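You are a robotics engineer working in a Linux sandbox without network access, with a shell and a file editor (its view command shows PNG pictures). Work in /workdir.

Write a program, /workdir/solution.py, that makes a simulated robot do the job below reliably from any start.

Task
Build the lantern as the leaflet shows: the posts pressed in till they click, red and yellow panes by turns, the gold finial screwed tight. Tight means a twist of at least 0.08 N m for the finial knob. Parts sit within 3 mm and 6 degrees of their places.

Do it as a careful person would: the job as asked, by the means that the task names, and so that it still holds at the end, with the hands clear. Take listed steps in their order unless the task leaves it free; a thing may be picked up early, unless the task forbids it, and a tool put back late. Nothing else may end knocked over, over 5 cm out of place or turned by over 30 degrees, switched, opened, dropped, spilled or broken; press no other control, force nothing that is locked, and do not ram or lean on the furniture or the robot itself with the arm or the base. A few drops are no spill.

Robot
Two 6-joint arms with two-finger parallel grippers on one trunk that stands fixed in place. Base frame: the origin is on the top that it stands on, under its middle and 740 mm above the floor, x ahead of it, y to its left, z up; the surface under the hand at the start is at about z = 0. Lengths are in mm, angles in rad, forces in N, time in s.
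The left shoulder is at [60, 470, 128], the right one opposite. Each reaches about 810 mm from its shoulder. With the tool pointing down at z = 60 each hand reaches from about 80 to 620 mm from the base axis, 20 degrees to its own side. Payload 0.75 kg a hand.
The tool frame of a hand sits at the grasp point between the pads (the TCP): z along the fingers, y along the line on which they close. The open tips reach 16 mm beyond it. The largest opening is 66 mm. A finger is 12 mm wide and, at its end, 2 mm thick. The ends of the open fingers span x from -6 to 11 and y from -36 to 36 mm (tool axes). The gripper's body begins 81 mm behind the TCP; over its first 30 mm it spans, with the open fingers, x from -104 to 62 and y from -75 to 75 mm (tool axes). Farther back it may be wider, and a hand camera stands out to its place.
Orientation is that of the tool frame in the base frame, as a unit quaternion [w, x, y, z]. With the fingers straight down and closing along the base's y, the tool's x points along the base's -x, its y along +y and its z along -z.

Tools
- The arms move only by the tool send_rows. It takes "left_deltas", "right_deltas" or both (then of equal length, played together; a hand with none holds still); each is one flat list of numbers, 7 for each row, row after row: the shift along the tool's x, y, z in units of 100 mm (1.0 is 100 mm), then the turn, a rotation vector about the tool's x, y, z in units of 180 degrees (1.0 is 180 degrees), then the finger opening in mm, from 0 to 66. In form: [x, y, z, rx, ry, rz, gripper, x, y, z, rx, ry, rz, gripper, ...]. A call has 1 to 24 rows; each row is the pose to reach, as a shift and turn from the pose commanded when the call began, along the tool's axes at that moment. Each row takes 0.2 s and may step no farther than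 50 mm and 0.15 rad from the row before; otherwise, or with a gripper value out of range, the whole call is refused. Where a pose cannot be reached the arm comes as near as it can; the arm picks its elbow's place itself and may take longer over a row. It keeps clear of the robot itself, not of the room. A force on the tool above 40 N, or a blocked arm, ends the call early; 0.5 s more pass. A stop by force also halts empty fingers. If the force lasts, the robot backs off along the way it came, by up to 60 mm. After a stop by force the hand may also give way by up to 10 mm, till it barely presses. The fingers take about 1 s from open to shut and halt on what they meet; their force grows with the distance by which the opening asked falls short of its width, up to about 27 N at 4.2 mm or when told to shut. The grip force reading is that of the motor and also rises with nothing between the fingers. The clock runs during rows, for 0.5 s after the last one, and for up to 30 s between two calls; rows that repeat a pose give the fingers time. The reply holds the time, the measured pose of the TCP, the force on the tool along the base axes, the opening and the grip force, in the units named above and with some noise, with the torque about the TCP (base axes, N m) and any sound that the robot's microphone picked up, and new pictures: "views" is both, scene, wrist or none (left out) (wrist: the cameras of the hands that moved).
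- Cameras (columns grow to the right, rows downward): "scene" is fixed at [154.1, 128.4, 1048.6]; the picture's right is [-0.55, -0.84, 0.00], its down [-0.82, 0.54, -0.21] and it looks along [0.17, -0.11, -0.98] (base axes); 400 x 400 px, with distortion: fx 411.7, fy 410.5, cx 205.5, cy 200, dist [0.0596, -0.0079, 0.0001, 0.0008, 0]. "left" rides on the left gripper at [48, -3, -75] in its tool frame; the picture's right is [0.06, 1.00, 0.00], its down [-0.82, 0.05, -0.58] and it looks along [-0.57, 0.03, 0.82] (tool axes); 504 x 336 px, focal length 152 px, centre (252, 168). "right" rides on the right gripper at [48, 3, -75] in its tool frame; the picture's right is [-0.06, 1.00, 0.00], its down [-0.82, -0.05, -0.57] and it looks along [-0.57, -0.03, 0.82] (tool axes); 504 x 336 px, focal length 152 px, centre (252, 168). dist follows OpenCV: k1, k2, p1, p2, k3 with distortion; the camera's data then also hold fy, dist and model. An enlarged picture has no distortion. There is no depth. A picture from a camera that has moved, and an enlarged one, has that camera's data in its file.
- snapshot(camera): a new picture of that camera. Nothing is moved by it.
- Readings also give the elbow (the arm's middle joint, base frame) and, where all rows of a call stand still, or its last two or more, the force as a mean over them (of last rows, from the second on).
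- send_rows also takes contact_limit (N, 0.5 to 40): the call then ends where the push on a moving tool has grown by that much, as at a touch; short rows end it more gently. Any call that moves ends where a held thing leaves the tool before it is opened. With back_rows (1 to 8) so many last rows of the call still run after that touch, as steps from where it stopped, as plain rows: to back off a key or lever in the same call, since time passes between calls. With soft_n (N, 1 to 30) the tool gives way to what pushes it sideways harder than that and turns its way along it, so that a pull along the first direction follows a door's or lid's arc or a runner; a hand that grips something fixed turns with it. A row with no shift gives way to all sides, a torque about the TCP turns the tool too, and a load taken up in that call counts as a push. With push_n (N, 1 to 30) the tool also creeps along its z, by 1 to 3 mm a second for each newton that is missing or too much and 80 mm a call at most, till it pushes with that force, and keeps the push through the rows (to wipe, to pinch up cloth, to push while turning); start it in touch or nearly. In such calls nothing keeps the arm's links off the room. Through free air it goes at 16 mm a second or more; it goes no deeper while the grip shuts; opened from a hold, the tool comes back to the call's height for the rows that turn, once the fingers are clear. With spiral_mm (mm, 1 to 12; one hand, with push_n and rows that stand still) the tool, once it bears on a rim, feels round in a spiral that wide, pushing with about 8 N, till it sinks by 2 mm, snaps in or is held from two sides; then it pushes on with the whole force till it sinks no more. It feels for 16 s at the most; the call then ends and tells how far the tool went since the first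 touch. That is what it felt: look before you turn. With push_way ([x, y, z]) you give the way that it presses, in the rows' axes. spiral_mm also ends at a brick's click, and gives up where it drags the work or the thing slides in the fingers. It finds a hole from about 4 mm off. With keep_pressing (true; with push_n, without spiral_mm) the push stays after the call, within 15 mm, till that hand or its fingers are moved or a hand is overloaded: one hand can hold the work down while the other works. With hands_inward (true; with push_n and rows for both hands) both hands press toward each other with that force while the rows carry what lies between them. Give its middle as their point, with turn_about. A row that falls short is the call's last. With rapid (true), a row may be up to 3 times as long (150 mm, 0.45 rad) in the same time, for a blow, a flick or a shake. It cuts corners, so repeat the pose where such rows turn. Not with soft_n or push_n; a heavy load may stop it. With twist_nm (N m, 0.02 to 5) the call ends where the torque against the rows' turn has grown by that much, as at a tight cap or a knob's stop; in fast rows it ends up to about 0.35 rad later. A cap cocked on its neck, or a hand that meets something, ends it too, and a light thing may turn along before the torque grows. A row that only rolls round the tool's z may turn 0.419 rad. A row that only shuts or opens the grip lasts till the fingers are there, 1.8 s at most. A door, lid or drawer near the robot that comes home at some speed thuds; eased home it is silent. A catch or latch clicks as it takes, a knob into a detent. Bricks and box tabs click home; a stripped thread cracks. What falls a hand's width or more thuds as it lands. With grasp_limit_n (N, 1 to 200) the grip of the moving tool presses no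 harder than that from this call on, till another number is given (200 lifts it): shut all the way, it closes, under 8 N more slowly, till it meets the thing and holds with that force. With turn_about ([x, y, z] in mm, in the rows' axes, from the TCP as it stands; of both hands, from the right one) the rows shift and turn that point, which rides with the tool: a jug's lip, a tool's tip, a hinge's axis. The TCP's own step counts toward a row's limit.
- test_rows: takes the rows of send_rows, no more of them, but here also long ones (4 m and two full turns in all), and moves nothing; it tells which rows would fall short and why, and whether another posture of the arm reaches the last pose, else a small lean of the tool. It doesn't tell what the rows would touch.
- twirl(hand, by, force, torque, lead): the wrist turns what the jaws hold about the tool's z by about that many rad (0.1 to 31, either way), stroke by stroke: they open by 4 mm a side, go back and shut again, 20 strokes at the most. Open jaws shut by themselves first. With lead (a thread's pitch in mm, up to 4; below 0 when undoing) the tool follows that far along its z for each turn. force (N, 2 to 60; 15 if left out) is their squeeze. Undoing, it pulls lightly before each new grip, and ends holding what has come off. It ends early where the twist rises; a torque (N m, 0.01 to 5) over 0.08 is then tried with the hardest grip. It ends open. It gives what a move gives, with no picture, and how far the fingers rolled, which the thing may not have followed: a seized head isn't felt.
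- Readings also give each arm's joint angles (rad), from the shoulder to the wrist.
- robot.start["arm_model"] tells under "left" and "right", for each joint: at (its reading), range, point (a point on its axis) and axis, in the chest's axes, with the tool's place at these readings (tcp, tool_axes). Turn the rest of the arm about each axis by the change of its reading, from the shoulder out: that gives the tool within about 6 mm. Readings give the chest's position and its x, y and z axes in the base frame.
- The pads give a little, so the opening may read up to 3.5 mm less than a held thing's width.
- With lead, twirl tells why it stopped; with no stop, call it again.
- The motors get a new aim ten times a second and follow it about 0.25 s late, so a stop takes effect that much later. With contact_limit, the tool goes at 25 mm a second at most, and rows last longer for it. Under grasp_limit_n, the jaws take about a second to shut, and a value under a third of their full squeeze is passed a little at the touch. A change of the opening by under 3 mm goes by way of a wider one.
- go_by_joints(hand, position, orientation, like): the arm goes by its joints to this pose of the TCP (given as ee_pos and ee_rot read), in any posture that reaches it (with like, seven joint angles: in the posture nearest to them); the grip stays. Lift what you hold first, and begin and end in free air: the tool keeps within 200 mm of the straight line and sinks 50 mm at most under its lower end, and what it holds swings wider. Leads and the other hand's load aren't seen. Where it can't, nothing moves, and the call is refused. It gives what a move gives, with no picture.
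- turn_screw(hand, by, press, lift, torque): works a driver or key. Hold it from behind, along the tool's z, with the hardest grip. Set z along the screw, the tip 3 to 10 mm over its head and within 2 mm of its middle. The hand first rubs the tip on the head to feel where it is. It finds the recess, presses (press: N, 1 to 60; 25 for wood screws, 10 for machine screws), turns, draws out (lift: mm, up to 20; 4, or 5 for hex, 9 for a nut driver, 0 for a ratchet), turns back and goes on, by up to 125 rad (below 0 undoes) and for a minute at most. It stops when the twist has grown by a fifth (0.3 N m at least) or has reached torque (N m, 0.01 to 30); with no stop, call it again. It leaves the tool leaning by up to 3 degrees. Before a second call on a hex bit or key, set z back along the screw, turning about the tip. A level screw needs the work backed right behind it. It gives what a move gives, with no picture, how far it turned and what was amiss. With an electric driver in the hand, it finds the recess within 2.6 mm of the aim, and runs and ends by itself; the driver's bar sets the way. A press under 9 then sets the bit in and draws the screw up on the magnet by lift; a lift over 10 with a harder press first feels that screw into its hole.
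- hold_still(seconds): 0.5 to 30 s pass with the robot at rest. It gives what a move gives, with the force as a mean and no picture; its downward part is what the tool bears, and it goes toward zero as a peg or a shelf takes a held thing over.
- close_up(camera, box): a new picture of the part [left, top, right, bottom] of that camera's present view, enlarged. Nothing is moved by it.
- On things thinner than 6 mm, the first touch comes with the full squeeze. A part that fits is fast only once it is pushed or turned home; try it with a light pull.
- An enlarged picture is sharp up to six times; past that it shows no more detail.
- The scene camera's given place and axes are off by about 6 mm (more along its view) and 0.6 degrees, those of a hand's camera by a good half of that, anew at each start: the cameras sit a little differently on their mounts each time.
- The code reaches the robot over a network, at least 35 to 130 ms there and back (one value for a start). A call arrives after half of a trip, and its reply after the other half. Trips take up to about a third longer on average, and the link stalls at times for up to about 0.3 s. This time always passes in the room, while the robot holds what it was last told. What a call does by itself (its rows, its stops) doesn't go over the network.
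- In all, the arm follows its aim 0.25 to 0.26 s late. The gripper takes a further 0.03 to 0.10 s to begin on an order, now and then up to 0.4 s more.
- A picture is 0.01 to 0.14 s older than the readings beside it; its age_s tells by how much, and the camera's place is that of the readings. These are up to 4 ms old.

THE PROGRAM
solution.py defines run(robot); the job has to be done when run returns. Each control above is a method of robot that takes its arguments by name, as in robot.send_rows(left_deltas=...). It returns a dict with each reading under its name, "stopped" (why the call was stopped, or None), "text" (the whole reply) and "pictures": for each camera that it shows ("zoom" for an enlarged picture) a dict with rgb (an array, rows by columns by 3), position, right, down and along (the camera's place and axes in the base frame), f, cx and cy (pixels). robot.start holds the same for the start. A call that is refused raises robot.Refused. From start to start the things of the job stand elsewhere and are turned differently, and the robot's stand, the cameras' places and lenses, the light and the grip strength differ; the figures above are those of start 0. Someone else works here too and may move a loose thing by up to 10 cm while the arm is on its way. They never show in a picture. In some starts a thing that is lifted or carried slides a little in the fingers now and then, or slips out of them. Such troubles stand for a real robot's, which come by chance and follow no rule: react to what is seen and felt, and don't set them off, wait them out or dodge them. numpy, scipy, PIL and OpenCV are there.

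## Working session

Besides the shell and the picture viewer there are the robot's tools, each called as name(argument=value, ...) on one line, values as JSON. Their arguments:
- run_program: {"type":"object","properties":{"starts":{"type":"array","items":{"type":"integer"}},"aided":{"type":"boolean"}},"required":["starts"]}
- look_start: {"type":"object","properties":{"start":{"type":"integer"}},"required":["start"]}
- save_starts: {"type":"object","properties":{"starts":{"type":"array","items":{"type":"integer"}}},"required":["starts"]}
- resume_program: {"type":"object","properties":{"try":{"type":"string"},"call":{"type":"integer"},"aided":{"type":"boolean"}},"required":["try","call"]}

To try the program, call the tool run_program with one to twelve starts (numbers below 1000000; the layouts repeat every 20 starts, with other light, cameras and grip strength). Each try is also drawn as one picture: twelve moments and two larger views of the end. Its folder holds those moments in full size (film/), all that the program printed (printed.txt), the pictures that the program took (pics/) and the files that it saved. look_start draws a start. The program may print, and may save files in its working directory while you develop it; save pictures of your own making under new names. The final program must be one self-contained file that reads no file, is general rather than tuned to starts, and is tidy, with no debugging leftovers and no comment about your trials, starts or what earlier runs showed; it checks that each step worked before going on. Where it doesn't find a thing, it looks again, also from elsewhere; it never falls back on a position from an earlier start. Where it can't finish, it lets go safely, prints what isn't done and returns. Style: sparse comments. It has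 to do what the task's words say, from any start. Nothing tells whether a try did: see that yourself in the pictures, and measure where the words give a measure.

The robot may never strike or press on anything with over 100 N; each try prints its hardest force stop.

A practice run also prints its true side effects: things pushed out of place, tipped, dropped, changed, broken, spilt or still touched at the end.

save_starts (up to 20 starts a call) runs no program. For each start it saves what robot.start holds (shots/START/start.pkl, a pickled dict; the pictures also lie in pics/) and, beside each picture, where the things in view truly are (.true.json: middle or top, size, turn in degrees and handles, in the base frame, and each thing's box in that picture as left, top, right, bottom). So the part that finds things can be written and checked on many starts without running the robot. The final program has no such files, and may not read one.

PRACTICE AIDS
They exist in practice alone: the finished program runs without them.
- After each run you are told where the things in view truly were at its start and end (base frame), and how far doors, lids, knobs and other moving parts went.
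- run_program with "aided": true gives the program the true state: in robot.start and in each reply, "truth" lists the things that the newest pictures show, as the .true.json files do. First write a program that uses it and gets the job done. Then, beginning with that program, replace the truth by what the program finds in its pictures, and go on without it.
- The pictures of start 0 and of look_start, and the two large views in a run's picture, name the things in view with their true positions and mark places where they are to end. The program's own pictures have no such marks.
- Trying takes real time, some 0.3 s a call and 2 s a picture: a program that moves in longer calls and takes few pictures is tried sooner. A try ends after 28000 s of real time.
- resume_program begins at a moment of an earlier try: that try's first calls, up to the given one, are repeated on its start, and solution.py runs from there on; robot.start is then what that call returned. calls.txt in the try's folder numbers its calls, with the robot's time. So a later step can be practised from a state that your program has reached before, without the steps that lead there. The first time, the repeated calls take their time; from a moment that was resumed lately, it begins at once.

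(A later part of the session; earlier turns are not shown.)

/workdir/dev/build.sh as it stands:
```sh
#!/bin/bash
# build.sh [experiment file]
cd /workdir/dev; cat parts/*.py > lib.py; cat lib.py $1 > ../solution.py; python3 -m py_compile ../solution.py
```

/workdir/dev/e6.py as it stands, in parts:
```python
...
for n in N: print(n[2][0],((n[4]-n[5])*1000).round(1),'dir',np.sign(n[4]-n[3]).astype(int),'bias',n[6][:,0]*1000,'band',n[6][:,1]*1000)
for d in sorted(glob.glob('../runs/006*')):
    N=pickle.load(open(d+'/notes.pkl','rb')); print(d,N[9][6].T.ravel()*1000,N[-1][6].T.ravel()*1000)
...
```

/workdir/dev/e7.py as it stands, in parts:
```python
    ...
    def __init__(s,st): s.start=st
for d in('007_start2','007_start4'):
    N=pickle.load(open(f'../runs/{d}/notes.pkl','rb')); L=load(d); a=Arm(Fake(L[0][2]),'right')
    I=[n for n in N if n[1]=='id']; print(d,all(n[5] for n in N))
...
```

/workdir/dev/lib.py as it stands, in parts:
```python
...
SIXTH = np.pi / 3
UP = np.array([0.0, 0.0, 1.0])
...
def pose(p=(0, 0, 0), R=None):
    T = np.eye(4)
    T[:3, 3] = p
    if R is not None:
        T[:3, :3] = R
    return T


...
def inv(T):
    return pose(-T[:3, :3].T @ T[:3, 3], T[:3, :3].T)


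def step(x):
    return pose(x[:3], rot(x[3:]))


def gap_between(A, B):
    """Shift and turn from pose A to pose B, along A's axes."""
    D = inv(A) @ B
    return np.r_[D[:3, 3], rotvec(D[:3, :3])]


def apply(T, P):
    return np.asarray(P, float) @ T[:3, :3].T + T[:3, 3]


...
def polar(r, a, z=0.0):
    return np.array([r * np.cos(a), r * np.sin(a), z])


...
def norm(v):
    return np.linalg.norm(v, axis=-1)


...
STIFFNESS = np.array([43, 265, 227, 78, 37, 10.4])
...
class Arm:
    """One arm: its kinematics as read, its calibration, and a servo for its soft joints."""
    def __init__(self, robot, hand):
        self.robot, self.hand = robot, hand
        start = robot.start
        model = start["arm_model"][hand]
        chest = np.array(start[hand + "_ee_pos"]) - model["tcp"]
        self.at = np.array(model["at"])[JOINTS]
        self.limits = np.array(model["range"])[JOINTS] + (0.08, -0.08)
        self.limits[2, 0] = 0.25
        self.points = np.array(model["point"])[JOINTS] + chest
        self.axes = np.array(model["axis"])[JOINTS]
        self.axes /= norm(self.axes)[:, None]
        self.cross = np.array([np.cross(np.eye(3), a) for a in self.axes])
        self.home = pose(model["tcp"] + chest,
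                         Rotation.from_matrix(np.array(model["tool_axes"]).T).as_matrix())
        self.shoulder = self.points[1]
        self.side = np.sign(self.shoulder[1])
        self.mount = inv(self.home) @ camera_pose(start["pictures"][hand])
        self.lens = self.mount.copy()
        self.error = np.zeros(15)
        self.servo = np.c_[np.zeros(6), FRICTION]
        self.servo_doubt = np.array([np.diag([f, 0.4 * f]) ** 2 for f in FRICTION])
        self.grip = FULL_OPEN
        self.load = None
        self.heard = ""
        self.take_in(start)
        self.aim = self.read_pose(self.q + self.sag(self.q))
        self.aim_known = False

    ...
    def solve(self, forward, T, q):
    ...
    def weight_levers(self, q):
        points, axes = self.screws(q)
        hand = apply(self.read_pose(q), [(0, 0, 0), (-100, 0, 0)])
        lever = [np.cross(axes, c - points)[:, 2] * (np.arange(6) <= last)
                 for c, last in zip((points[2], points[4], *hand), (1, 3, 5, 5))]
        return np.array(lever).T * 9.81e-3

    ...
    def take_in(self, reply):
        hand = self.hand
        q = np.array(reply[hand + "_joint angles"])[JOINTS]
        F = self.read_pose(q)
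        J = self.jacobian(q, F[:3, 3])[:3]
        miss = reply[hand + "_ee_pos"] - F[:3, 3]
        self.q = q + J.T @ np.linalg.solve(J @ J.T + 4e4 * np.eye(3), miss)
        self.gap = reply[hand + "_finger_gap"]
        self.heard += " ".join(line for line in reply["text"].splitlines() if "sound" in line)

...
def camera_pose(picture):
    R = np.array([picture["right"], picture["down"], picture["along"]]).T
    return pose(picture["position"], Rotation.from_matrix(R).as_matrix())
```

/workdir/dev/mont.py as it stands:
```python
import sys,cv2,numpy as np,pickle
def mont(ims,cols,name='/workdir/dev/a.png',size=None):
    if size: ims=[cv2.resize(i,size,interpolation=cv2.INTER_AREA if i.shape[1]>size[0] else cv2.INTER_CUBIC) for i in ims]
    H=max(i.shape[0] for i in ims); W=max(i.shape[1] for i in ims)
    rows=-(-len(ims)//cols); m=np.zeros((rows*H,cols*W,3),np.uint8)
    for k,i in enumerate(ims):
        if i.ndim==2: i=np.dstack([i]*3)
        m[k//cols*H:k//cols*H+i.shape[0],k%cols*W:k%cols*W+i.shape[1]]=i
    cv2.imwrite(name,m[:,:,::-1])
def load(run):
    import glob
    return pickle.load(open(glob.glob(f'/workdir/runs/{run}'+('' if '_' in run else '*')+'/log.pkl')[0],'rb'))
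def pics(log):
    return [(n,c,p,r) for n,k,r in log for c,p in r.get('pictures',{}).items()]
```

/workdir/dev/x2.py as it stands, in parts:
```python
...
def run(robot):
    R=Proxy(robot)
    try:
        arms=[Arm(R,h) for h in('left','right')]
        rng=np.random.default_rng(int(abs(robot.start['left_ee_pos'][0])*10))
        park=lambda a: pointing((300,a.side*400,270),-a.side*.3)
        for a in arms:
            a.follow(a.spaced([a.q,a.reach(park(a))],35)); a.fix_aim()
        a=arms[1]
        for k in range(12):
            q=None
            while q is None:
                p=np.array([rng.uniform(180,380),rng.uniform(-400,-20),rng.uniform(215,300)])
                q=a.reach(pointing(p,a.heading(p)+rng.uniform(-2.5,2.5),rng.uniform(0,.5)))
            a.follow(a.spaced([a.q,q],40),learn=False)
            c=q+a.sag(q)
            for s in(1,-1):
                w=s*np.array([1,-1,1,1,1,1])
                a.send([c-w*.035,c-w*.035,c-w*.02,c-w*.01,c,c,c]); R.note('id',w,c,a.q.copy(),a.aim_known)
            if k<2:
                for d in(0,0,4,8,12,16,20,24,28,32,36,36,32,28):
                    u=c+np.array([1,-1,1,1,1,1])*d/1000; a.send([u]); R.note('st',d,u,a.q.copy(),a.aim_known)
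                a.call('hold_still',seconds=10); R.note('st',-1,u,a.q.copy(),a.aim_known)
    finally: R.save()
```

```bash
cd /workdir/dev; cat > parts/20_vision.py <<'E'

# ---------------------------------------------------------------- edges

# An edge sample is a row: point, tangent, outward direction, and the weights of
# red, green and blue whose sum rises outward (all zero: any contrast).
ANY = (0, 0, 0)
REDDER = (1, 0, 0)
BRIGHTER = (0.33, 0.34, 0.33)


def segment(a, b, outward, rise, spacing=4.0, trim=1.0):
    a, b = np.array(a, float), np.array(b, float)
    length = norm(b - a)
    along = np.linspace(trim, length - trim, max(2, int(length / spacing)))[:, None]
    tangent = (b - a) / length
    return np.c_[a + along * tangent, np.tile(np.r_[tangent, outward, rise], (len(along), 1))]


def outline(corners, rise, spacing=4.0, trim=1.0):
    corners = np.array(corners, float)
    middle = corners.mean(0)
    return np.vstack([segment(a, b, (a + b) / 2 - middle, rise, spacing, trim)
                      for a, b in zip(corners, np.roll(corners, -1, 0))])


def hexagon(radius, z=0.0):
    return np.array([polar(radius, k * SIXTH, z) for k in range(6)])


def arc(middle, radius, rise, n=16, toward=0.0, half=np.pi):
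    a = toward + half * (2 * np.arange(n) + 1 - n) / n
    out = np.c_[np.cos(a), np.sin(a), 0 * a]
    return np.c_[middle + radius * out, np.cross(UP, out), out, np.tile(rise, (n, 1))]


def flanks(eye, low, high, rise, spacing=4.0):
    """The two outlines of an upright cone or cylinder between two (radius, z)."""
    toward = np.arctan2(eye[1], eye[0])
    slope = (high[0] - low[0]) / (high[1] - low[1])
    spread = np.arccos(np.clip((low[0] + slope * (eye[2] - low[1])) / norm(eye[:2]), -1, 1))
    return np.vstack([segment(polar(low[0], a, low[1]), polar(high[0], a, high[1]),
                              polar(1, a), rise, spacing, 0.5)
                      for a in (toward - spread, toward + spread)])


def moved(T, edges):
    R = T[:3, :3].T
    return np.c_[apply(T, edges[:, :3]), edges[:, 3:6] @ R, edges[:, 6:9] @ R, edges[:, 9:]]


class View:
    """A picture and the camera's pose; `covered` marks what the hand hides."""

    def __init__(self, picture, T=None):
        self.rgb = picture["rgb"]
        self.light = (self.rgb.astype(np.float32) / 255) ** 2.2
        self.f = picture["f"]
        self.centre = np.array([picture["cx"], picture["cy"]]) - 0.5
        self.size = np.array(self.rgb.shape[1::-1])
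        self.T = camera_pose(picture) if T is None else T
        self.covered = np.zeros(self.rgb.shape[:2], np.uint8)

    def pixels(self, P):
        X = apply(inv(self.T), P)
        return np.where(X[..., 2:] > 3, self.centre + self.f * X[..., :2] / np.maximum(X[..., 2:], 3), -1e4)

    def sample(self, image, uv, outside=0.0):
        uv = np.clip(uv, -1e4, 1e4).astype(np.float32)
        return cv2.remap(image, uv[..., 0], uv[..., 1], cv2.INTER_LINEAR, borderValue=outside)

    def cover(self, P, margin=3):
        uv = self.pixels(P)
        uv = uv[uv[:, 0] != -1e4]
        if len(uv) > 2:
            hull = cv2.convexHull(np.clip(uv, -2e4, 2e4).astype(np.int32))
            cv2.fillConvexPoly(self.covered, hull, 255)
            cv2.polylines(self.covered, [hull], True, 255, 2 * margin)

    def shows(self, P, border=3):
        uv = self.pixels(P)
        inside = ((uv > border) & (uv < self.size - border - 1)).all(-1)
        return inside & (self.sample(self.covered, uv[None])[0] == 0)

    def find_edges(self, edges, reach):
        """For each sample: the picture's nearest matching edge, its normal, and its strength."""
        uv = self.pixels(edges[:, :3])
        along = self.pixels(edges[:, :3] + 0.05 * edges[:, 3:6]) - uv
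        along /= norm(along)[:, None] + 1e-12
        normal = along[:, ::-1] * (-1, 1)
        out = self.pixels(edges[:, :3] + 0.01 * edges[:, 6:9]) - uv
        normal *= np.where((out * normal).sum(1) < 0, -1, 1)[:, None]
        s = np.arange(-reach - 3, reach + 3.1, 0.5)
        line = uv[:, None] + s[:, None] * normal[:, None]
        profile = sum(self.sample(self.light, line + k * along[:, None]) for k in (-1.5, 0, 1.5)) / 3
        level = gaussian_filter1d(profile, 8, axis=1) + 0.008
        slope = gaussian_filter1d(profile, 1.8, axis=1, order=1)
        rise = edges[:, None, 9:]

        def rate(change):
            return np.where(rise.any(2), (change * rise).sum(2), norm(change) / 1.7)

        score = rate(slope / level[:, [len(s) // 2]])
        peaks = np.zeros_like(score)
        is_peak = (score[:, 1:-1] >= score[:, :-2]) & (score[:, 1:-1] > score[:, 2:])
        peaks[:, 1:-1] = np.where(is_peak, rate(slope / level)[:, 1:-1], 0)
        ranked = np.minimum(peaks, 0.5 * peaks + 0.05) * np.exp(-(s / reach) ** 2) * (abs(s) <= reach)
        best, k = np.clip(ranked.argmax(1), 1, len(s) - 2), np.arange(len(edges))
        a, b, c = score[k, best - 1], score[k, best], score[k, best + 1]
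        offset = s[best] + np.clip(0.25 * (a - c) / np.minimum(a - 2 * b + c, -1e-9), -0.5, 0.5)
        return uv + offset[:, None] * normal, normal, peaks[k, best] * (ranked[k, best] > 0)


class Fit:
    """A shape's pose fitted to the edges in some views.

    `doubt` is the spread of the guess (shift and turn along its own axes, or a covariance);
    `slack` is how far, in mm, the edges are looked for at first.
    """

    def __init__(self, views, shape, guess, doubt, slack):
        doubt = np.array(doubt, float)
        prior = np.linalg.inv(np.diag(doubt ** 2) if doubt.ndim == 1 else doubt)
        self.T = guess
        for shrink in (1, 0.7, 0.45, 0.25, 0.1, 0):
            found = [self.match(view, shape, slack * shrink) for view in views]
            for _ in range(3):
                self.info, pull = np.zeros((6, 6)), np.zeros(6)
                self.seen = self.good = 0
                for match in found:
                    pull += self.weigh(*match)
                pull += prior @ gap_between(guess, self.T)
                self.T = self.T @ step(-np.linalg.solve(self.info + prior, pull))
        self.share = self.good / max(self.seen, 1)
        self.doubt = np.linalg.inv(self.info + prior)

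    def match(self, view, shape, slack):
        eye = apply(inv(self.T), view.T[:3, 3])
        edges = shape(eye)
        edges = edges[view.shows(apply(self.T, edges[:, :3]))]
        if not len(edges):
            return view, edges[:, :3], np.zeros((0, 2)), np.zeros((0, 2)), np.zeros(0), 1
        reach = max(2.5, slack * view.f / np.median(norm(edges[:, :3] - eye)))
        return (view, edges[:, :3], *view.find_edges(moved(self.T, edges), reach), reach)

    def weigh(self, view, points, target, normal, strength, reach):
        C = inv(view.T) @ self.T
        X = apply(C, points)
        X[:, 2] = np.maximum(X[:, 2], 3)
        miss = ((view.centre + view.f * X[:, :2] / X[:, 2:] - target) * normal).sum(1)
        push = np.c_[normal, -(normal * X[:, :2]).sum(1) / X[:, 2]] * view.f / X[:, 2:] @ C[:3, :3]
        J = np.c_[push, np.cross(points, push)]
        weight = np.clip(strength / 0.04 - 0.25, 0, 1) / (1 + (miss / (0.4 * reach)) ** 2) ** 2
        weight *= (2.5 / reach) ** 0.5
        self.info += J.T @ (J * weight[:, None])
        self.seen += len(points)
        self.good += int(((abs(miss) < 1.2) & (strength > 0.02)).sum())
        return J.T @ (weight * miss)

E
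cat > dbg.py <<'E'
from mont import *
from lib import *
np.set_printoptions(suppress=True,linewidth=170,precision=2)
K6=np.array([1,1,1,57.3,57.3,57.3])
class Fake:
    def __init__(s,st): s.start=st
def bright(i): return (255*(i/255.)**.6).astype(np.uint8)
def draw(v,items,sc=1):
    im=bright(v.rgb); im[v.covered>0]=im[v.covered>0]//2+np.array([0,0,70],np.uint8)
    im=cv2.resize(im,None,fx=sc,fy=sc,interpolation=cv2.INTER_CUBIC)
    for shape,T in items:
        E=moved(T,shape(apply(inv(T),v.T[:3,3]))); sh=v.shows(E[:,:3]); E=E[sh]
        if not len(E): continue
        uv=v.pixels(E[:,:3]); t,n,st=v.find_edges(E,2.5); ok=(st>.02)&(norm(t-uv)<1.2)
        for u,o in zip(uv,ok): cv2.circle(im,tuple(((u+.5)*sc*16-8).astype(int)),14,(0,255,0) if o else (255,0,255),-1,8,4)
    return im
E
./build.sh; cat > e9.py <<'E'
from dbg import *
import glob
A=[];b=[];B=[]
for d in('007_start2','007_start4'):
    N=pickle.load(open(f'../runs/{d}/notes.pkl','rb')); L=load(d); a=Arm(Fake(L[0][2]),'right')
    I=[n for n in N if n[1]=='id']
    for p,m in zip(I[::2],I[1::2]):
        e1,e2=p[3]-p[4],m[3]-m[4]; A.append(a.weight_levers(p[4])/STIFFNESS[:,None]); b.append((e1+e2)/2); B.append((e1-e2)*p[2]/2)
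A=np.array(A);b=np.array(b);B=np.array(B)
x=np.linalg.lstsq(A.reshape(-1,4),b.ravel(),rcond=None)[0]; print(x,(b-A@x).std(0)*1000,(b-A@x).mean(0)*1000,B.mean(0)*1000,np.polyfit(abs(A@x)[:,1],B[:,1],1)*1000)
# fingers
V=[]
for d in sorted(glob.glob('../runs/006*')):
    L=load(d.split('/')[-1]); arms={h:Arm(Fake(L[0][2]),h) for h in('left','right')}; last=None
    for n,k,r in L:
        if 'left_ee_pos' in r: last=r
        if 'finger' in n: h=k['camera']; V.append((d[-3:]+h,last[h+'_finger_gap'],View(r['pictures']['zoom'],arms[h].mount)))
keys=sorted({v[0] for v in V}); print([v[1] for v in V[:6]])
v66,v10=[v[2] for v in V if v[0]=='rt1left'][::2]
def tri(u1,u2):
    o=least_squares(lambda P:np.r_[v66.pixels(P-[0,33,0])-u1,v10.pixels(P-[0,5,0])-u2],[0,0,10.]); return o.x
c=np.array([tri((98,75),(228,83)),tri((105,76),(233,83)),tri((111,112),(234,115))]); print(c)
c[:,1]*=-1
g=np.r_[c.ravel(),c[0,:2]+[4,5],c[2,:2]+[-5,1]]
def shape(g,gap):
    c1,c2,c3=g[:9].reshape(3,3); a=np.r_[g[9:11],0]; d=np.r_[g[11:13],0]; E=[]
    for s in(1,-1):
        f=lambda p:(p+[0,gap/2,0])*[1,s,1]
        for p,q,o,n in((a,c1,(0,s,1),10),(c1,c2,(0,0,1),2),(c2,c3,(0,-s,0),7),(c3,d,(-1,-s,0),10)):
            p,q=f(p),f(q); t=(q-p)/norm(q-p); E+=[np.r_[p+(q-p)*u,t,o,BRIGHTER] for u in (np.linspace(.1,.9,n) if n>2 else(.4,.6))]
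    return np.array(E)
x=np.r_[g,np.zeros(3*len(keys))]
for reach in(25,20,12,8,5,3,2.5):
    W=lambda x,v:moved(pose(x[13:].reshape(-1,3)[keys.index(v[0])]),shape(x[:13],v[1]))
    M=[v[2].find_edges(W(x,v),reach)+(v[2].shows(W(x,v)[:,:3]),) for v in V]
    def f(x): return np.concatenate([((v[2].pixels(W(x,v)[:,:3])-m[0])*m[1]).sum(1)*(m[2]>.04)*m[3] for v,m in zip(V,M)]+[x[13:]/10,x[13:].reshape(-1,3).sum(0)])
    o=least_squares(f,x,loss='cauchy',f_scale=reach/5,max_nfev=8); x=o.x
print(x[:9].reshape(3,3),x[9:13],x[13:].reshape(-1,3),np.median(abs(o.fun)),sep='\n')
mont([draw(v[2],[(lambda e:W(x,v),np.eye(4))]) for v in V[:6]],3)
E
python3 e9.py
```

```text
[0.56 0.69 0.02 0.05] [1.58 1.86 3.31 1.91 2.33 1.6 ] [ 0.23 -1.76  1.51  0.34  0.07 -0.63] [2.22 9.26 8.31 2.71 2.65 1.94] [478.56   4.35]
[65.9, 36.0, 10.1, 65.9, 36.0, 10.1]
[[ 6.12 -0.96 17.15]
 [ 5.46  0.1  18.51]
 [-2.64  0.63 17.93]]
[[ 7.78  1.62 18.39]
 [ 8.23 -0.07 17.25]
 [-1.68 -0.15 17.16]]
[11.29 10.02 -8.11  1.67]
[[ 1.86  2.87 -9.65]
 [ 4.53  0.7   2.57]
 [-2.61  0.05  1.05]
 [-0.21  0.52 -0.22]
 [-2.54  3.96  7.65]
 [ 0.91 -0.48  0.4 ]
 [-0.23 -0.04  1.32]
 [-1.71 -1.19 -3.12]]
0.20930574950015426
```

View /workdir/dev/a.png

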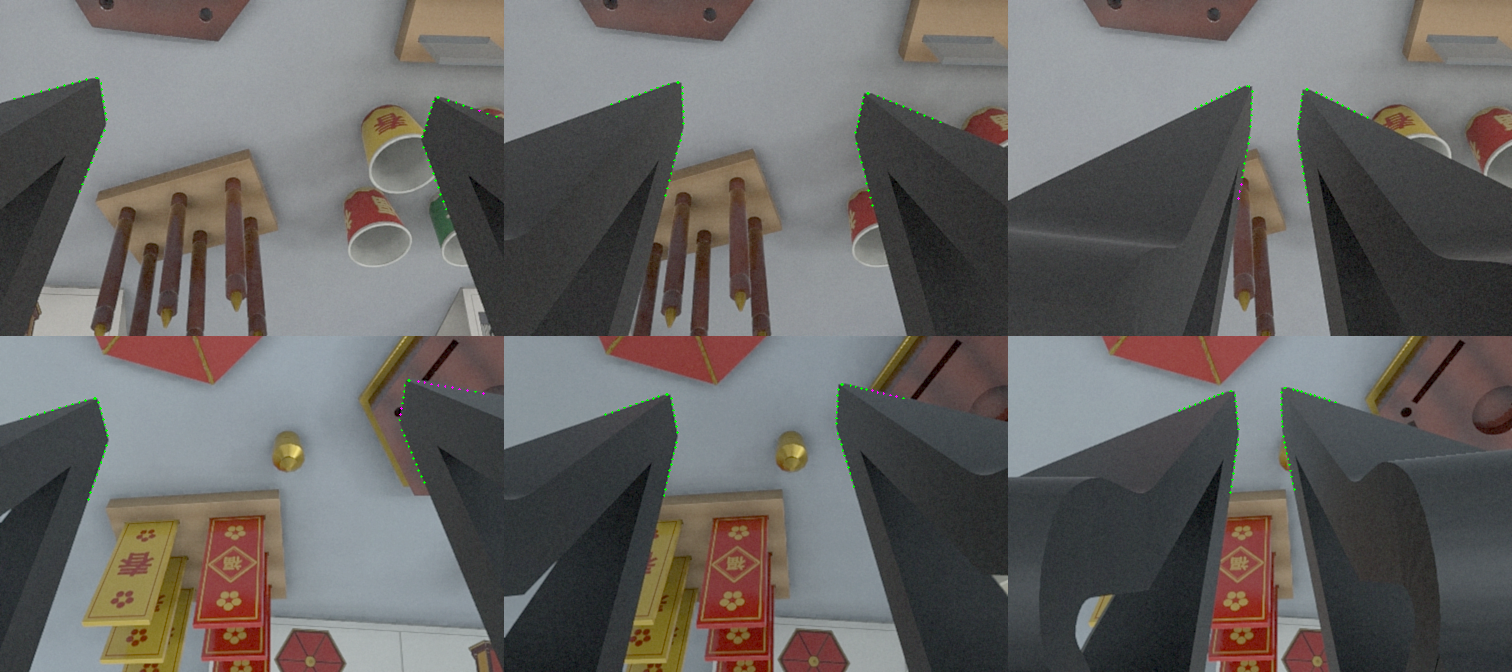

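```bash
cd /workdir; ls; ls dev dev/parts runs; cat dev/build.sh; cat dev/parts/00_head.py
```

```text
__pycache__
dev
pics
runs
shots
solution.py
start0
dev:
__pycache__
a.png
basepos.py
build.sh
d005.pkl
dbg.py
e1.py
e2.py
e3.py
e4.py
e5.py
e6.py
e7.py
e8.py
e9.py
kin.py
lib.py
logger.py
mont.py
parts
scenes0.png
scenes1.png
truth.py
vis0.py
x1.py
x2.py
x3.py

dev/parts:
00_head.py
10_arm.py
20_vision.py

runs:
002_start1
003_start5
004_start5
005_start5
006_start0
006_start1
006_start11
006_start3
007_start2
007_start4
008_start2
#!/bin/bash
# build.sh [experiment file]
cd /workdir/dev; cat parts/*.py > lib.py; cat lib.py $1 > ../solution.py; python3 -m py_compile ../solution.py
"""Builds the New Year lantern: candle, posts, panes, frame, roof, finial.

Lengths are in mm, angles in rad, poses are 4 x 4 matrices in the base frame.
"""
import cv2
import numpy as np
from scipy.ndimage import gaussian_filter1d
from scipy.optimize import least_squares
from scipy.sparse.csgraph import dijkstra
from scipy.spatial.transform import Rotation

DEG = np.pi / 180
SIXTH = np.pi / 3
UP = np.array([0.0, 0.0, 1.0])


class Trouble(Exception):
    """A step did not work out."""


# ---------------------------------------------------------------- poses

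def rot(v):
    return cv2.Rodrigues(np.array(v, float))[0]


def rotvec(R):
    return Rotation.from_matrix(R).as_rotvec()


def pose(p=(0, 0, 0), R=None):
    T = np.eye(4)
    T[:3, 3] = p
    if R is not None:
        T[:3, :3] = R
    return T


def flat(x, y, z=0.0, yaw=0.0):
    return pose((x, y, z), rot(UP * yaw))


def inv(T):
    return pose(-T[:3, :3].T @ T[:3, 3], T[:3, :3].T)


def step(x):
    return pose(x[:3], rot(x[3:]))


def gap_between(A, B):
    """Shift and turn from pose A to pose B, along A's axes."""
    D = inv(A) @ B
    return np.r_[D[:3, 3], rotvec(D[:3, :3])]


def apply(T, P):
    return np.asarray(P, float) @ T[:3, :3].T + T[:3, 3]


def raised(T, dz):
    return pose(UP * dz) @ T


def yaw_of(T):
    return np.arctan2(T[1, 0], T[0, 0])


def wrap(a, period=2 * np.pi):
    return (a + period / 2) % period - period / 2


def polar(r, a, z=0.0):
    return np.array([r * np.cos(a), r * np.sin(a), z])


def pointing(p, heading, lean=0.0):
    """Tool pose whose camera looks toward `heading`, the fingers leaning that way."""
    return pose(p, rot(UP * heading) @ np.diag([-1.0, 1, -1]) @ rot((0, -lean, 0)))


def norm(v):
    return np.linalg.norm(v, axis=-1)
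```

```bash
cd /workdir; cat dev/parts/10_arm.py; cat dev/parts/20_vision.py
```

```text
# ---------------------------------------------------------------- arms

JOINTS = [0, 1, 3, 4, 5, 6]
STIFFNESS = np.array([43, 265, 227, 78, 37, 10.4])
FRICTION = np.array([3, 12, 9, 2, 4, 3]) * 1e-3
MASSES = np.array([0.8, 0.9, 0.4, 0.0])
FULL_OPEN = 66.0


class Arm:
    """One arm: its kinematics as read, its calibration, and a servo for its soft joints."""

    def __init__(self, robot, hand):
        self.robot, self.hand = robot, hand
        start = robot.start
        model = start["arm_model"][hand]
        chest = np.array(start[hand + "_ee_pos"]) - model["tcp"]
        self.at = np.array(model["at"])[JOINTS]
        self.limits = np.array(model["range"])[JOINTS] + (0.08, -0.08)
        self.limits[2, 0] = 0.25
        self.points = np.array(model["point"])[JOINTS] + chest
        self.axes = np.array(model["axis"])[JOINTS]
        self.axes /= norm(self.axes)[:, None]
        self.cross = np.array([np.cross(np.eye(3), a) for a in self.axes])
        self.home = pose(model["tcp"] + chest,
                         Rotation.from_matrix(np.array(model["tool_axes"]).T).as_matrix())
        self.shoulder = self.points[1]
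        self.side = np.sign(self.shoulder[1])
        self.mount = inv(self.home) @ camera_pose(start["pictures"][hand])
        self.lens = self.mount.copy()
        self.error = np.zeros(15)
        self.servo = np.c_[np.zeros(6), FRICTION]
        self.servo_doubt = np.array([np.diag([f, 0.4 * f]) ** 2 for f in FRICTION])
        self.grip = FULL_OPEN
        self.load = None
        self.heard = ""
        self.take_in(start)
        self.aim = self.read_pose(self.q + self.sag(self.q))
        self.aim_known = False

    def links(self, q):
        """Each link's displacement from the model's posture; q may be a stack."""
        turn = (q - self.at)[..., None, None]
        R = np.eye(3) + np.sin(turn) * self.cross + (1 - np.cos(turn)) * (self.cross @ self.cross)
        T = np.zeros(R.shape[:-2] + (4, 4))
        T[..., :3, :3] = R
        T[..., :3, 3] = self.points - (R @ self.points[..., None])[..., 0]
        T[..., 3, 3] = 1
        for i in range(1, 6):
            T[..., i, :, :] = T[..., i - 1, :, :] @ T[..., i, :, :]
        return T

    def read_pose(self, q):
        return self.links(q)[..., 5, :, :] @ self.home

    def camera(self, q, error=None):
        e = self.error if error is None else error
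        return pose(e[12:]) @ self.read_pose(q + e[:6]) @ self.mount @ step(e[6:12])

    def tool(self, q=None):
        """Where the fingers truly are."""
        return self.camera(self.q if q is None else q) @ inv(self.lens)

    def screws(self, q):
        T = self.links(q)
        points = (T[:, :3, :3] @ self.points[..., None])[..., 0] + T[:, :3, 3]
        return points, (T[:, :3, :3] @ self.axes[..., None])[..., 0]

    def jacobian(self, q, point):
        points, axes = self.screws(q)
        return np.c_[np.cross(axes, point - points), axes].T

    def solve(self, forward, T, q):
        for _ in range(25):
            F = forward(q)
            miss = np.r_[T[:3, 3] - F[:3, 3], 200 * rotvec(T[:3, :3] @ F[:3, :3].T)]
            if norm(miss) < 0.01:
                return q
            J = self.jacobian(q, F[:3, 3]) * np.repeat([1, 200], 3)[:, None]
            dq = np.linalg.solve(J.T @ J + np.eye(6), J.T @ miss)
            q = q + dq * min(1, 0.6 / abs(dq).max())
            q[2] = max(q[2], 0.04)
        return None

    def heading(self, p):
        return np.arctan2(p[1] - self.shoulder[1], p[0] - self.shoulder[0])

    def reach(self, T, near=None):
        """Joint angles that put the fingers at T, or None."""
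        wrist = apply(T, (0, 0, -norm(self.points[4] - self.home[:3, 3])))
        span = norm(self.points[2] - self.shoulder) + norm(self.points[4] - self.points[2])
        if norm(wrist - self.shoulder) > span + 10:
            return None
        if near is None:
            heading = self.heading(wrist)
            roll = wrap(np.arctan2(-T[0, 1], T[1, 1]) - heading) * self.side
            near = np.array([-heading * self.side, 0.4, 1.1, 0, 1.4, roll])
        q = self.solve(self.tool, T, near)
        if q is None or (q < self.limits[:, 0]).any() or (q > self.limits[:, 1]).any():
            return None
        return q

    def weight_levers(self, q):
        points, axes = self.screws(q)
        hand = apply(self.read_pose(q), [(0, 0, 0), (-100, 0, 0)])
        lever = [np.cross(axes, c - points)[:, 2] * (np.arange(6) <= last)
                 for c, last in zip((points[2], points[4], *hand), (1, 3, 5, 5))]
        return np.array(lever).T * 9.81e-3

    def sag(self, q):
        """How far the joints' aims lie from q when they just carry the arm."""
        return self.weight_levers(q) @ MASSES / STIFFNESS + self.servo[:, 0]

    def take_in(self, reply):
        hand = self.hand
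        q = np.array(reply[hand + "_joint angles"])[JOINTS]
        F = self.read_pose(q)
        J = self.jacobian(q, F[:3, 3])[:3]
        miss = reply[hand + "_ee_pos"] - F[:3, 3]
        self.q = q + J.T @ np.linalg.solve(J @ J.T + 4e4 * np.eye(3), miss)
        self.gap = reply[hand + "_finger_gap"]
        self.heard += " ".join(line for line in reply["text"].splitlines() if "sound" in line)

    def call(self, tool, **arguments):
        try:
            reply = getattr(self.robot, tool)(**arguments)
        except self.robot.Refused as refusal:
            raise Trouble(f"{tool} refused: {refusal}")
        self.take_in(reply)
        return reply

    def lose_aim(self):
        self.aim = self.read_pose(self.q + self.sag(self.q))
        self.aim_known = False

    def fix_aim(self):
        """Gives an absolute aim, from which the relative rows are then counted."""
        x, y, z, w = Rotation.from_matrix(self.aim[:3, :3]).as_quat()
        self.call("go_by_joints", hand=self.hand, position=self.aim[:3, 3].tolist(),
                  orientation=[w, x, y, z], like=np.insert(self.q, 2, 0).tolist())
        self.aim_known = True

    def send(self, aims, grips=None, **options):
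        """Sends joint aims as rows; raises Trouble if the robot stops."""
        rows, last = [], self.aim
        grips = np.broadcast_to(self.grip if grips is None else grips, len(aims))
        for T, grip in zip(self.read_pose(np.array(aims)), grips):
            d = gap_between(last, T)
            n = int(max(norm(d[:3]) / 48, norm(d[3:]) / 0.145)) + 1
            rows += [(last @ step(d * k / n), grip) for k in range(1, n + 1)]
            last = T
        for first in range(0, len(rows), 24):
            deltas = []
            for T, self.grip in rows[first:first + 24]:
                d = gap_between(self.aim, T)
                deltas += [*(d[:3] / 100).tolist(), *(d[3:] / np.pi).tolist(), float(self.grip)]
            reply = self.call("send_rows", **{self.hand + "_deltas": deltas}, **options)
            self.aim = T
            if reply["stopped"] or "out of reach" in reply["text"]:
                self.lose_aim()
                if reply["stopped"]:
                    raise Trouble(f"{self.hand} arm stopped: {reply['stopped']}")

    def follow(self, path, learn=True, rest=True):
        """Runs through the joint path, leading each joint by its sag and friction."""
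        moves = np.diff([self.q, *path], axis=0)
        ways = np.sign(moves) * (abs(moves) > 1e-4)
        ways[:, abs(moves).sum(0) < 4e-4] = 0
        band = self.servo[:, 1]
        aims = [self.q + self.sag(self.q) + 0.85 * band * ways[0]]
        aims += [q + self.sag(q) + band * way for q, way in zip(path, ways)]
        last, way = aims[-1], ways[-1]
        self.send(aims + [last] * 2 + [last - band * way] * rest)
        if learn and self.aim_known:
            for j in np.flatnonzero(way):
                self.learn(j, way[j], path[-1][j] - self.q[j])

    def learn(self, j, way, short):
        h = np.array([1, way])
        P = self.servo_doubt[j] + np.diag([0.06, 0.01]) ** 2 * FRICTION[j] ** 2
        gain = P @ h / (h @ P @ h + 7e-4 ** 2)
        self.servo[j] += gain * np.clip(short, -FRICTION[j], FRICTION[j])
        self.servo_doubt[j] = P - np.outer(gain, h @ P)

    def spaced(self, corners, pace):
        """Rows along a joint path with these corners, easing in and out of each leg."""
        path = []
        for a, b in zip(corners, corners[1:]):
            probes = self.read_pose(np.linspace(a, b, 5))[:, :3, 3]
            n = int(max(norm(np.diff(probes, axis=0)).sum() / pace, abs(b - a).max() / 0.11)) + 1
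            rates = np.minimum(np.minimum(np.arange(1, n + 3), np.arange(n + 2, 0, -1)), 2.5)
            path += [a + (b - a) * s for s in np.cumsum(rates) / rates.sum()]
        return path

    def line(self, T, pace):
        """Joint path on the straight line from here to T."""
        here, q, path = self.tool(), self.q, []
        d = gap_between(here, T)
        n = int(max(norm(d[:3]) / pace, norm(d[3:]) * 150 / pace)) + 1
        for k in range(1, n + 1):
            q = self.solve(self.tool, here @ step(d * k / n), q)
            if q is None:
                raise Trouble(f"out of the {self.hand} arm's reach")
            path.append(q)
        return path

    def glide(self, T, pace=10.0, **options):
        self.follow(self.line(T, pace), **options)

    def set_grip(self, grip, **options):
        self.send([self.q + self.sag(self.q)], grip, **options)


def camera_pose(picture):
    R = np.array([picture["right"], picture["down"], picture["along"]]).T
    return pose(picture["position"], Rotation.from_matrix(R).as_matrix())


# ---------------------------------------------------------------- edges

# An edge sample is a row: point, tangent, outward direction, and the weights of
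# red, green and blue whose sum rises outward (all zero: any contrast).
ANY = (0, 0, 0)
REDDER = (1, 0, 0)
BRIGHTER = (0.33, 0.34, 0.33)


def segment(a, b, outward, rise, spacing=4.0, trim=1.0):
    a, b = np.array(a, float), np.array(b, float)
    length = norm(b - a)
    along = np.linspace(trim, length - trim, max(2, int(length / spacing)))[:, None]
    tangent = (b - a) / length
    return np.c_[a + along * tangent, np.tile(np.r_[tangent, outward, rise], (len(along), 1))]


def outline(corners, rise, spacing=4.0, trim=1.0):
    corners = np.array(corners, float)
    middle = corners.mean(0)
    return np.vstack([segment(a, b, (a + b) / 2 - middle, rise, spacing, trim)
                      for a, b in zip(corners, np.roll(corners, -1, 0))])


def hexagon(radius, z=0.0):
    return np.array([polar(radius, k * SIXTH, z) for k in range(6)])


def arc(middle, radius, rise, n=16, toward=0.0, half=np.pi):
    a = toward + half * (2 * np.arange(n) + 1 - n) / n
    out = np.c_[np.cos(a), np.sin(a), 0 * a]
    return np.c_[middle + radius * out, np.cross(UP, out), out, np.tile(rise, (n, 1))]


def flanks(eye, low, high, rise, spacing=4.0):
    """The two outlines of an upright cone or cylinder between two (radius, z)."""
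    toward = np.arctan2(eye[1], eye[0])
    slope = (high[0] - low[0]) / (high[1] - low[1])
    spread = np.arccos(np.clip((low[0] + slope * (eye[2] - low[1])) / norm(eye[:2]), -1, 1))
    return np.vstack([segment(polar(low[0], a, low[1]), polar(high[0], a, high[1]),
                              polar(1, a), rise, spacing, 0.5)
                      for a in (toward - spread, toward + spread)])


def moved(T, edges):
    R = T[:3, :3].T
    return np.c_[apply(T, edges[:, :3]), edges[:, 3:6] @ R, edges[:, 6:9] @ R, edges[:, 9:]]


class View:
    """A picture and the camera's pose; `covered` marks what the hand hides."""

    def __init__(self, picture, T=None):
        self.rgb = picture["rgb"]
        self.light = (self.rgb.astype(np.float32) / 255) ** 2.2
        self.f = picture["f"]
        self.centre = np.array([picture["cx"], picture["cy"]]) - 0.5
        self.size = np.array(self.rgb.shape[1::-1])
        self.T = camera_pose(picture) if T is None else T
        self.covered = np.zeros(self.rgb.shape[:2], np.uint8)

    def pixels(self, P):
        X = apply(inv(self.T), P)
        return np.where(X[..., 2:] > 3, self.centre + self.f * X[..., :2] / np.maximum(X[..., 2:], 3), -1e4)

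    def sample(self, image, uv, outside=0.0):
        uv = np.clip(uv, -1e4, 1e4).astype(np.float32)
        return cv2.remap(image, uv[..., 0], uv[..., 1], cv2.INTER_LINEAR, borderValue=outside)

    def cover(self, P, margin=3):
        uv = self.pixels(P)
        uv = uv[uv[:, 0] != -1e4]
        if len(uv) > 2:
            hull = cv2.convexHull(np.clip(uv, -2e4, 2e4).astype(np.int32))
            cv2.fillConvexPoly(self.covered, hull, 255)
            cv2.polylines(self.covered, [hull], True, 255, 2 * margin)

    def shows(self, P, border=3):
        uv = self.pixels(P)
        inside = ((uv > border) & (uv < self.size - border - 1)).all(-1)
        return inside & (self.sample(self.covered, uv[None])[0] == 0)

    def find_edges(self, edges, reach):
        """For each sample: the picture's nearest matching edge, its normal, and its strength."""
        uv = self.pixels(edges[:, :3])
        along = self.pixels(edges[:, :3] + 0.05 * edges[:, 3:6]) - uv
        along /= norm(along)[:, None] + 1e-12
        normal = along[:, ::-1] * (-1, 1)
        out = self.pixels(edges[:, :3] + 0.01 * edges[:, 6:9]) - uv
        normal *= np.where((out * normal).sum(1) < 0, -1, 1)[:, None]
        s = np.arange(-reach - 3, reach + 3.1, 0.5)
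        line = uv[:, None] + s[:, None] * normal[:, None]
        profile = sum(self.sample(self.light, line + k * along[:, None]) for k in (-1.5, 0, 1.5)) / 3
        level = gaussian_filter1d(profile, 8, axis=1) + 0.008
        slope = gaussian_filter1d(profile, 1.8, axis=1, order=1)
        rise = edges[:, None, 9:]

        def rate(change):
            return np.where(rise.any(2), (change * rise).sum(2), norm(change) / 1.7)

        score = rate(slope / level[:, [len(s) // 2]])
        peaks = np.zeros_like(score)
        is_peak = (score[:, 1:-1] >= score[:, :-2]) & (score[:, 1:-1] > score[:, 2:])
        peaks[:, 1:-1] = np.where(is_peak, rate(slope / level)[:, 1:-1], 0)
        ranked = np.minimum(peaks, 0.5 * peaks + 0.05) * np.exp(-(s / reach) ** 2) * (abs(s) <= reach)
        best, k = np.clip(ranked.argmax(1), 1, len(s) - 2), np.arange(len(edges))
        a, b, c = score[k, best - 1], score[k, best], score[k, best + 1]
        offset = s[best] + np.clip(0.25 * (a - c) / np.minimum(a - 2 * b + c, -1e-9), -0.5, 0.5)
        return uv + offset[:, None] * normal, normal, peaks[k, best] * (ranked[k, best] > 0)


class Fit:
    """A shape's pose fitted to the edges in some views.

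    `doubt` is the spread of the guess (shift and turn along its own axes, or a covariance);
    `slack` is how far, in mm, the edges are looked for at first.
    """

    def __init__(self, views, shape, guess, doubt, slack):
        doubt = np.array(doubt, float)
        prior = np.linalg.inv(np.diag(doubt ** 2) if doubt.ndim == 1 else doubt)
        self.T = guess
        for shrink in (1, 0.7, 0.45, 0.25, 0.1, 0):
            found = [self.match(view, shape, slack * shrink) for view in views]
            for _ in range(3):
                self.info, pull = np.zeros((6, 6)), np.zeros(6)
                self.seen = self.good = 0
                for match in found:
                    pull += self.weigh(*match)
                pull += prior @ gap_between(guess, self.T)
                self.T = self.T @ step(-np.linalg.solve(self.info + prior, pull))
        self.share = self.good / max(self.seen, 1)
        self.doubt = np.linalg.inv(self.info + prior)

    def match(self, view, shape, slack):
        eye = apply(inv(self.T), view.T[:3, 3])
        edges = shape(eye)
        edges = edges[view.shows(apply(self.T, edges[:, :3]))]
        if not len(edges):
            return view, edges[:, :3], np.zeros((0, 2)), np.zeros((0, 2)), np.zeros(0), 1
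        reach = max(2.5, slack * view.f / np.median(norm(edges[:, :3] - eye)))
        return (view, edges[:, :3], *view.find_edges(moved(self.T, edges), reach), reach)

    def weigh(self, view, points, target, normal, strength, reach):
        C = inv(view.T) @ self.T
        X = apply(C, points)
        X[:, 2] = np.maximum(X[:, 2], 3)
        miss = ((view.centre + view.f * X[:, :2] / X[:, 2:] - target) * normal).sum(1)
        push = np.c_[normal, -(normal * X[:, :2]).sum(1) / X[:, 2]] * view.f / X[:, 2:] @ C[:3, :3]
        J = np.c_[push, np.cross(points, push)]
        weight = np.clip(strength / 0.04 - 0.25, 0, 1) / (1 + (miss / (0.4 * reach)) ** 2) ** 2
        weight *= (2.5 / reach) ** 0.5
        self.info += J.T @ (J * weight[:, None])
        self.seen += len(points)
        self.good += int(((abs(miss) < 1.2) & (strength > 0.02)).sum())
        return J.T @ (weight * miss)
```

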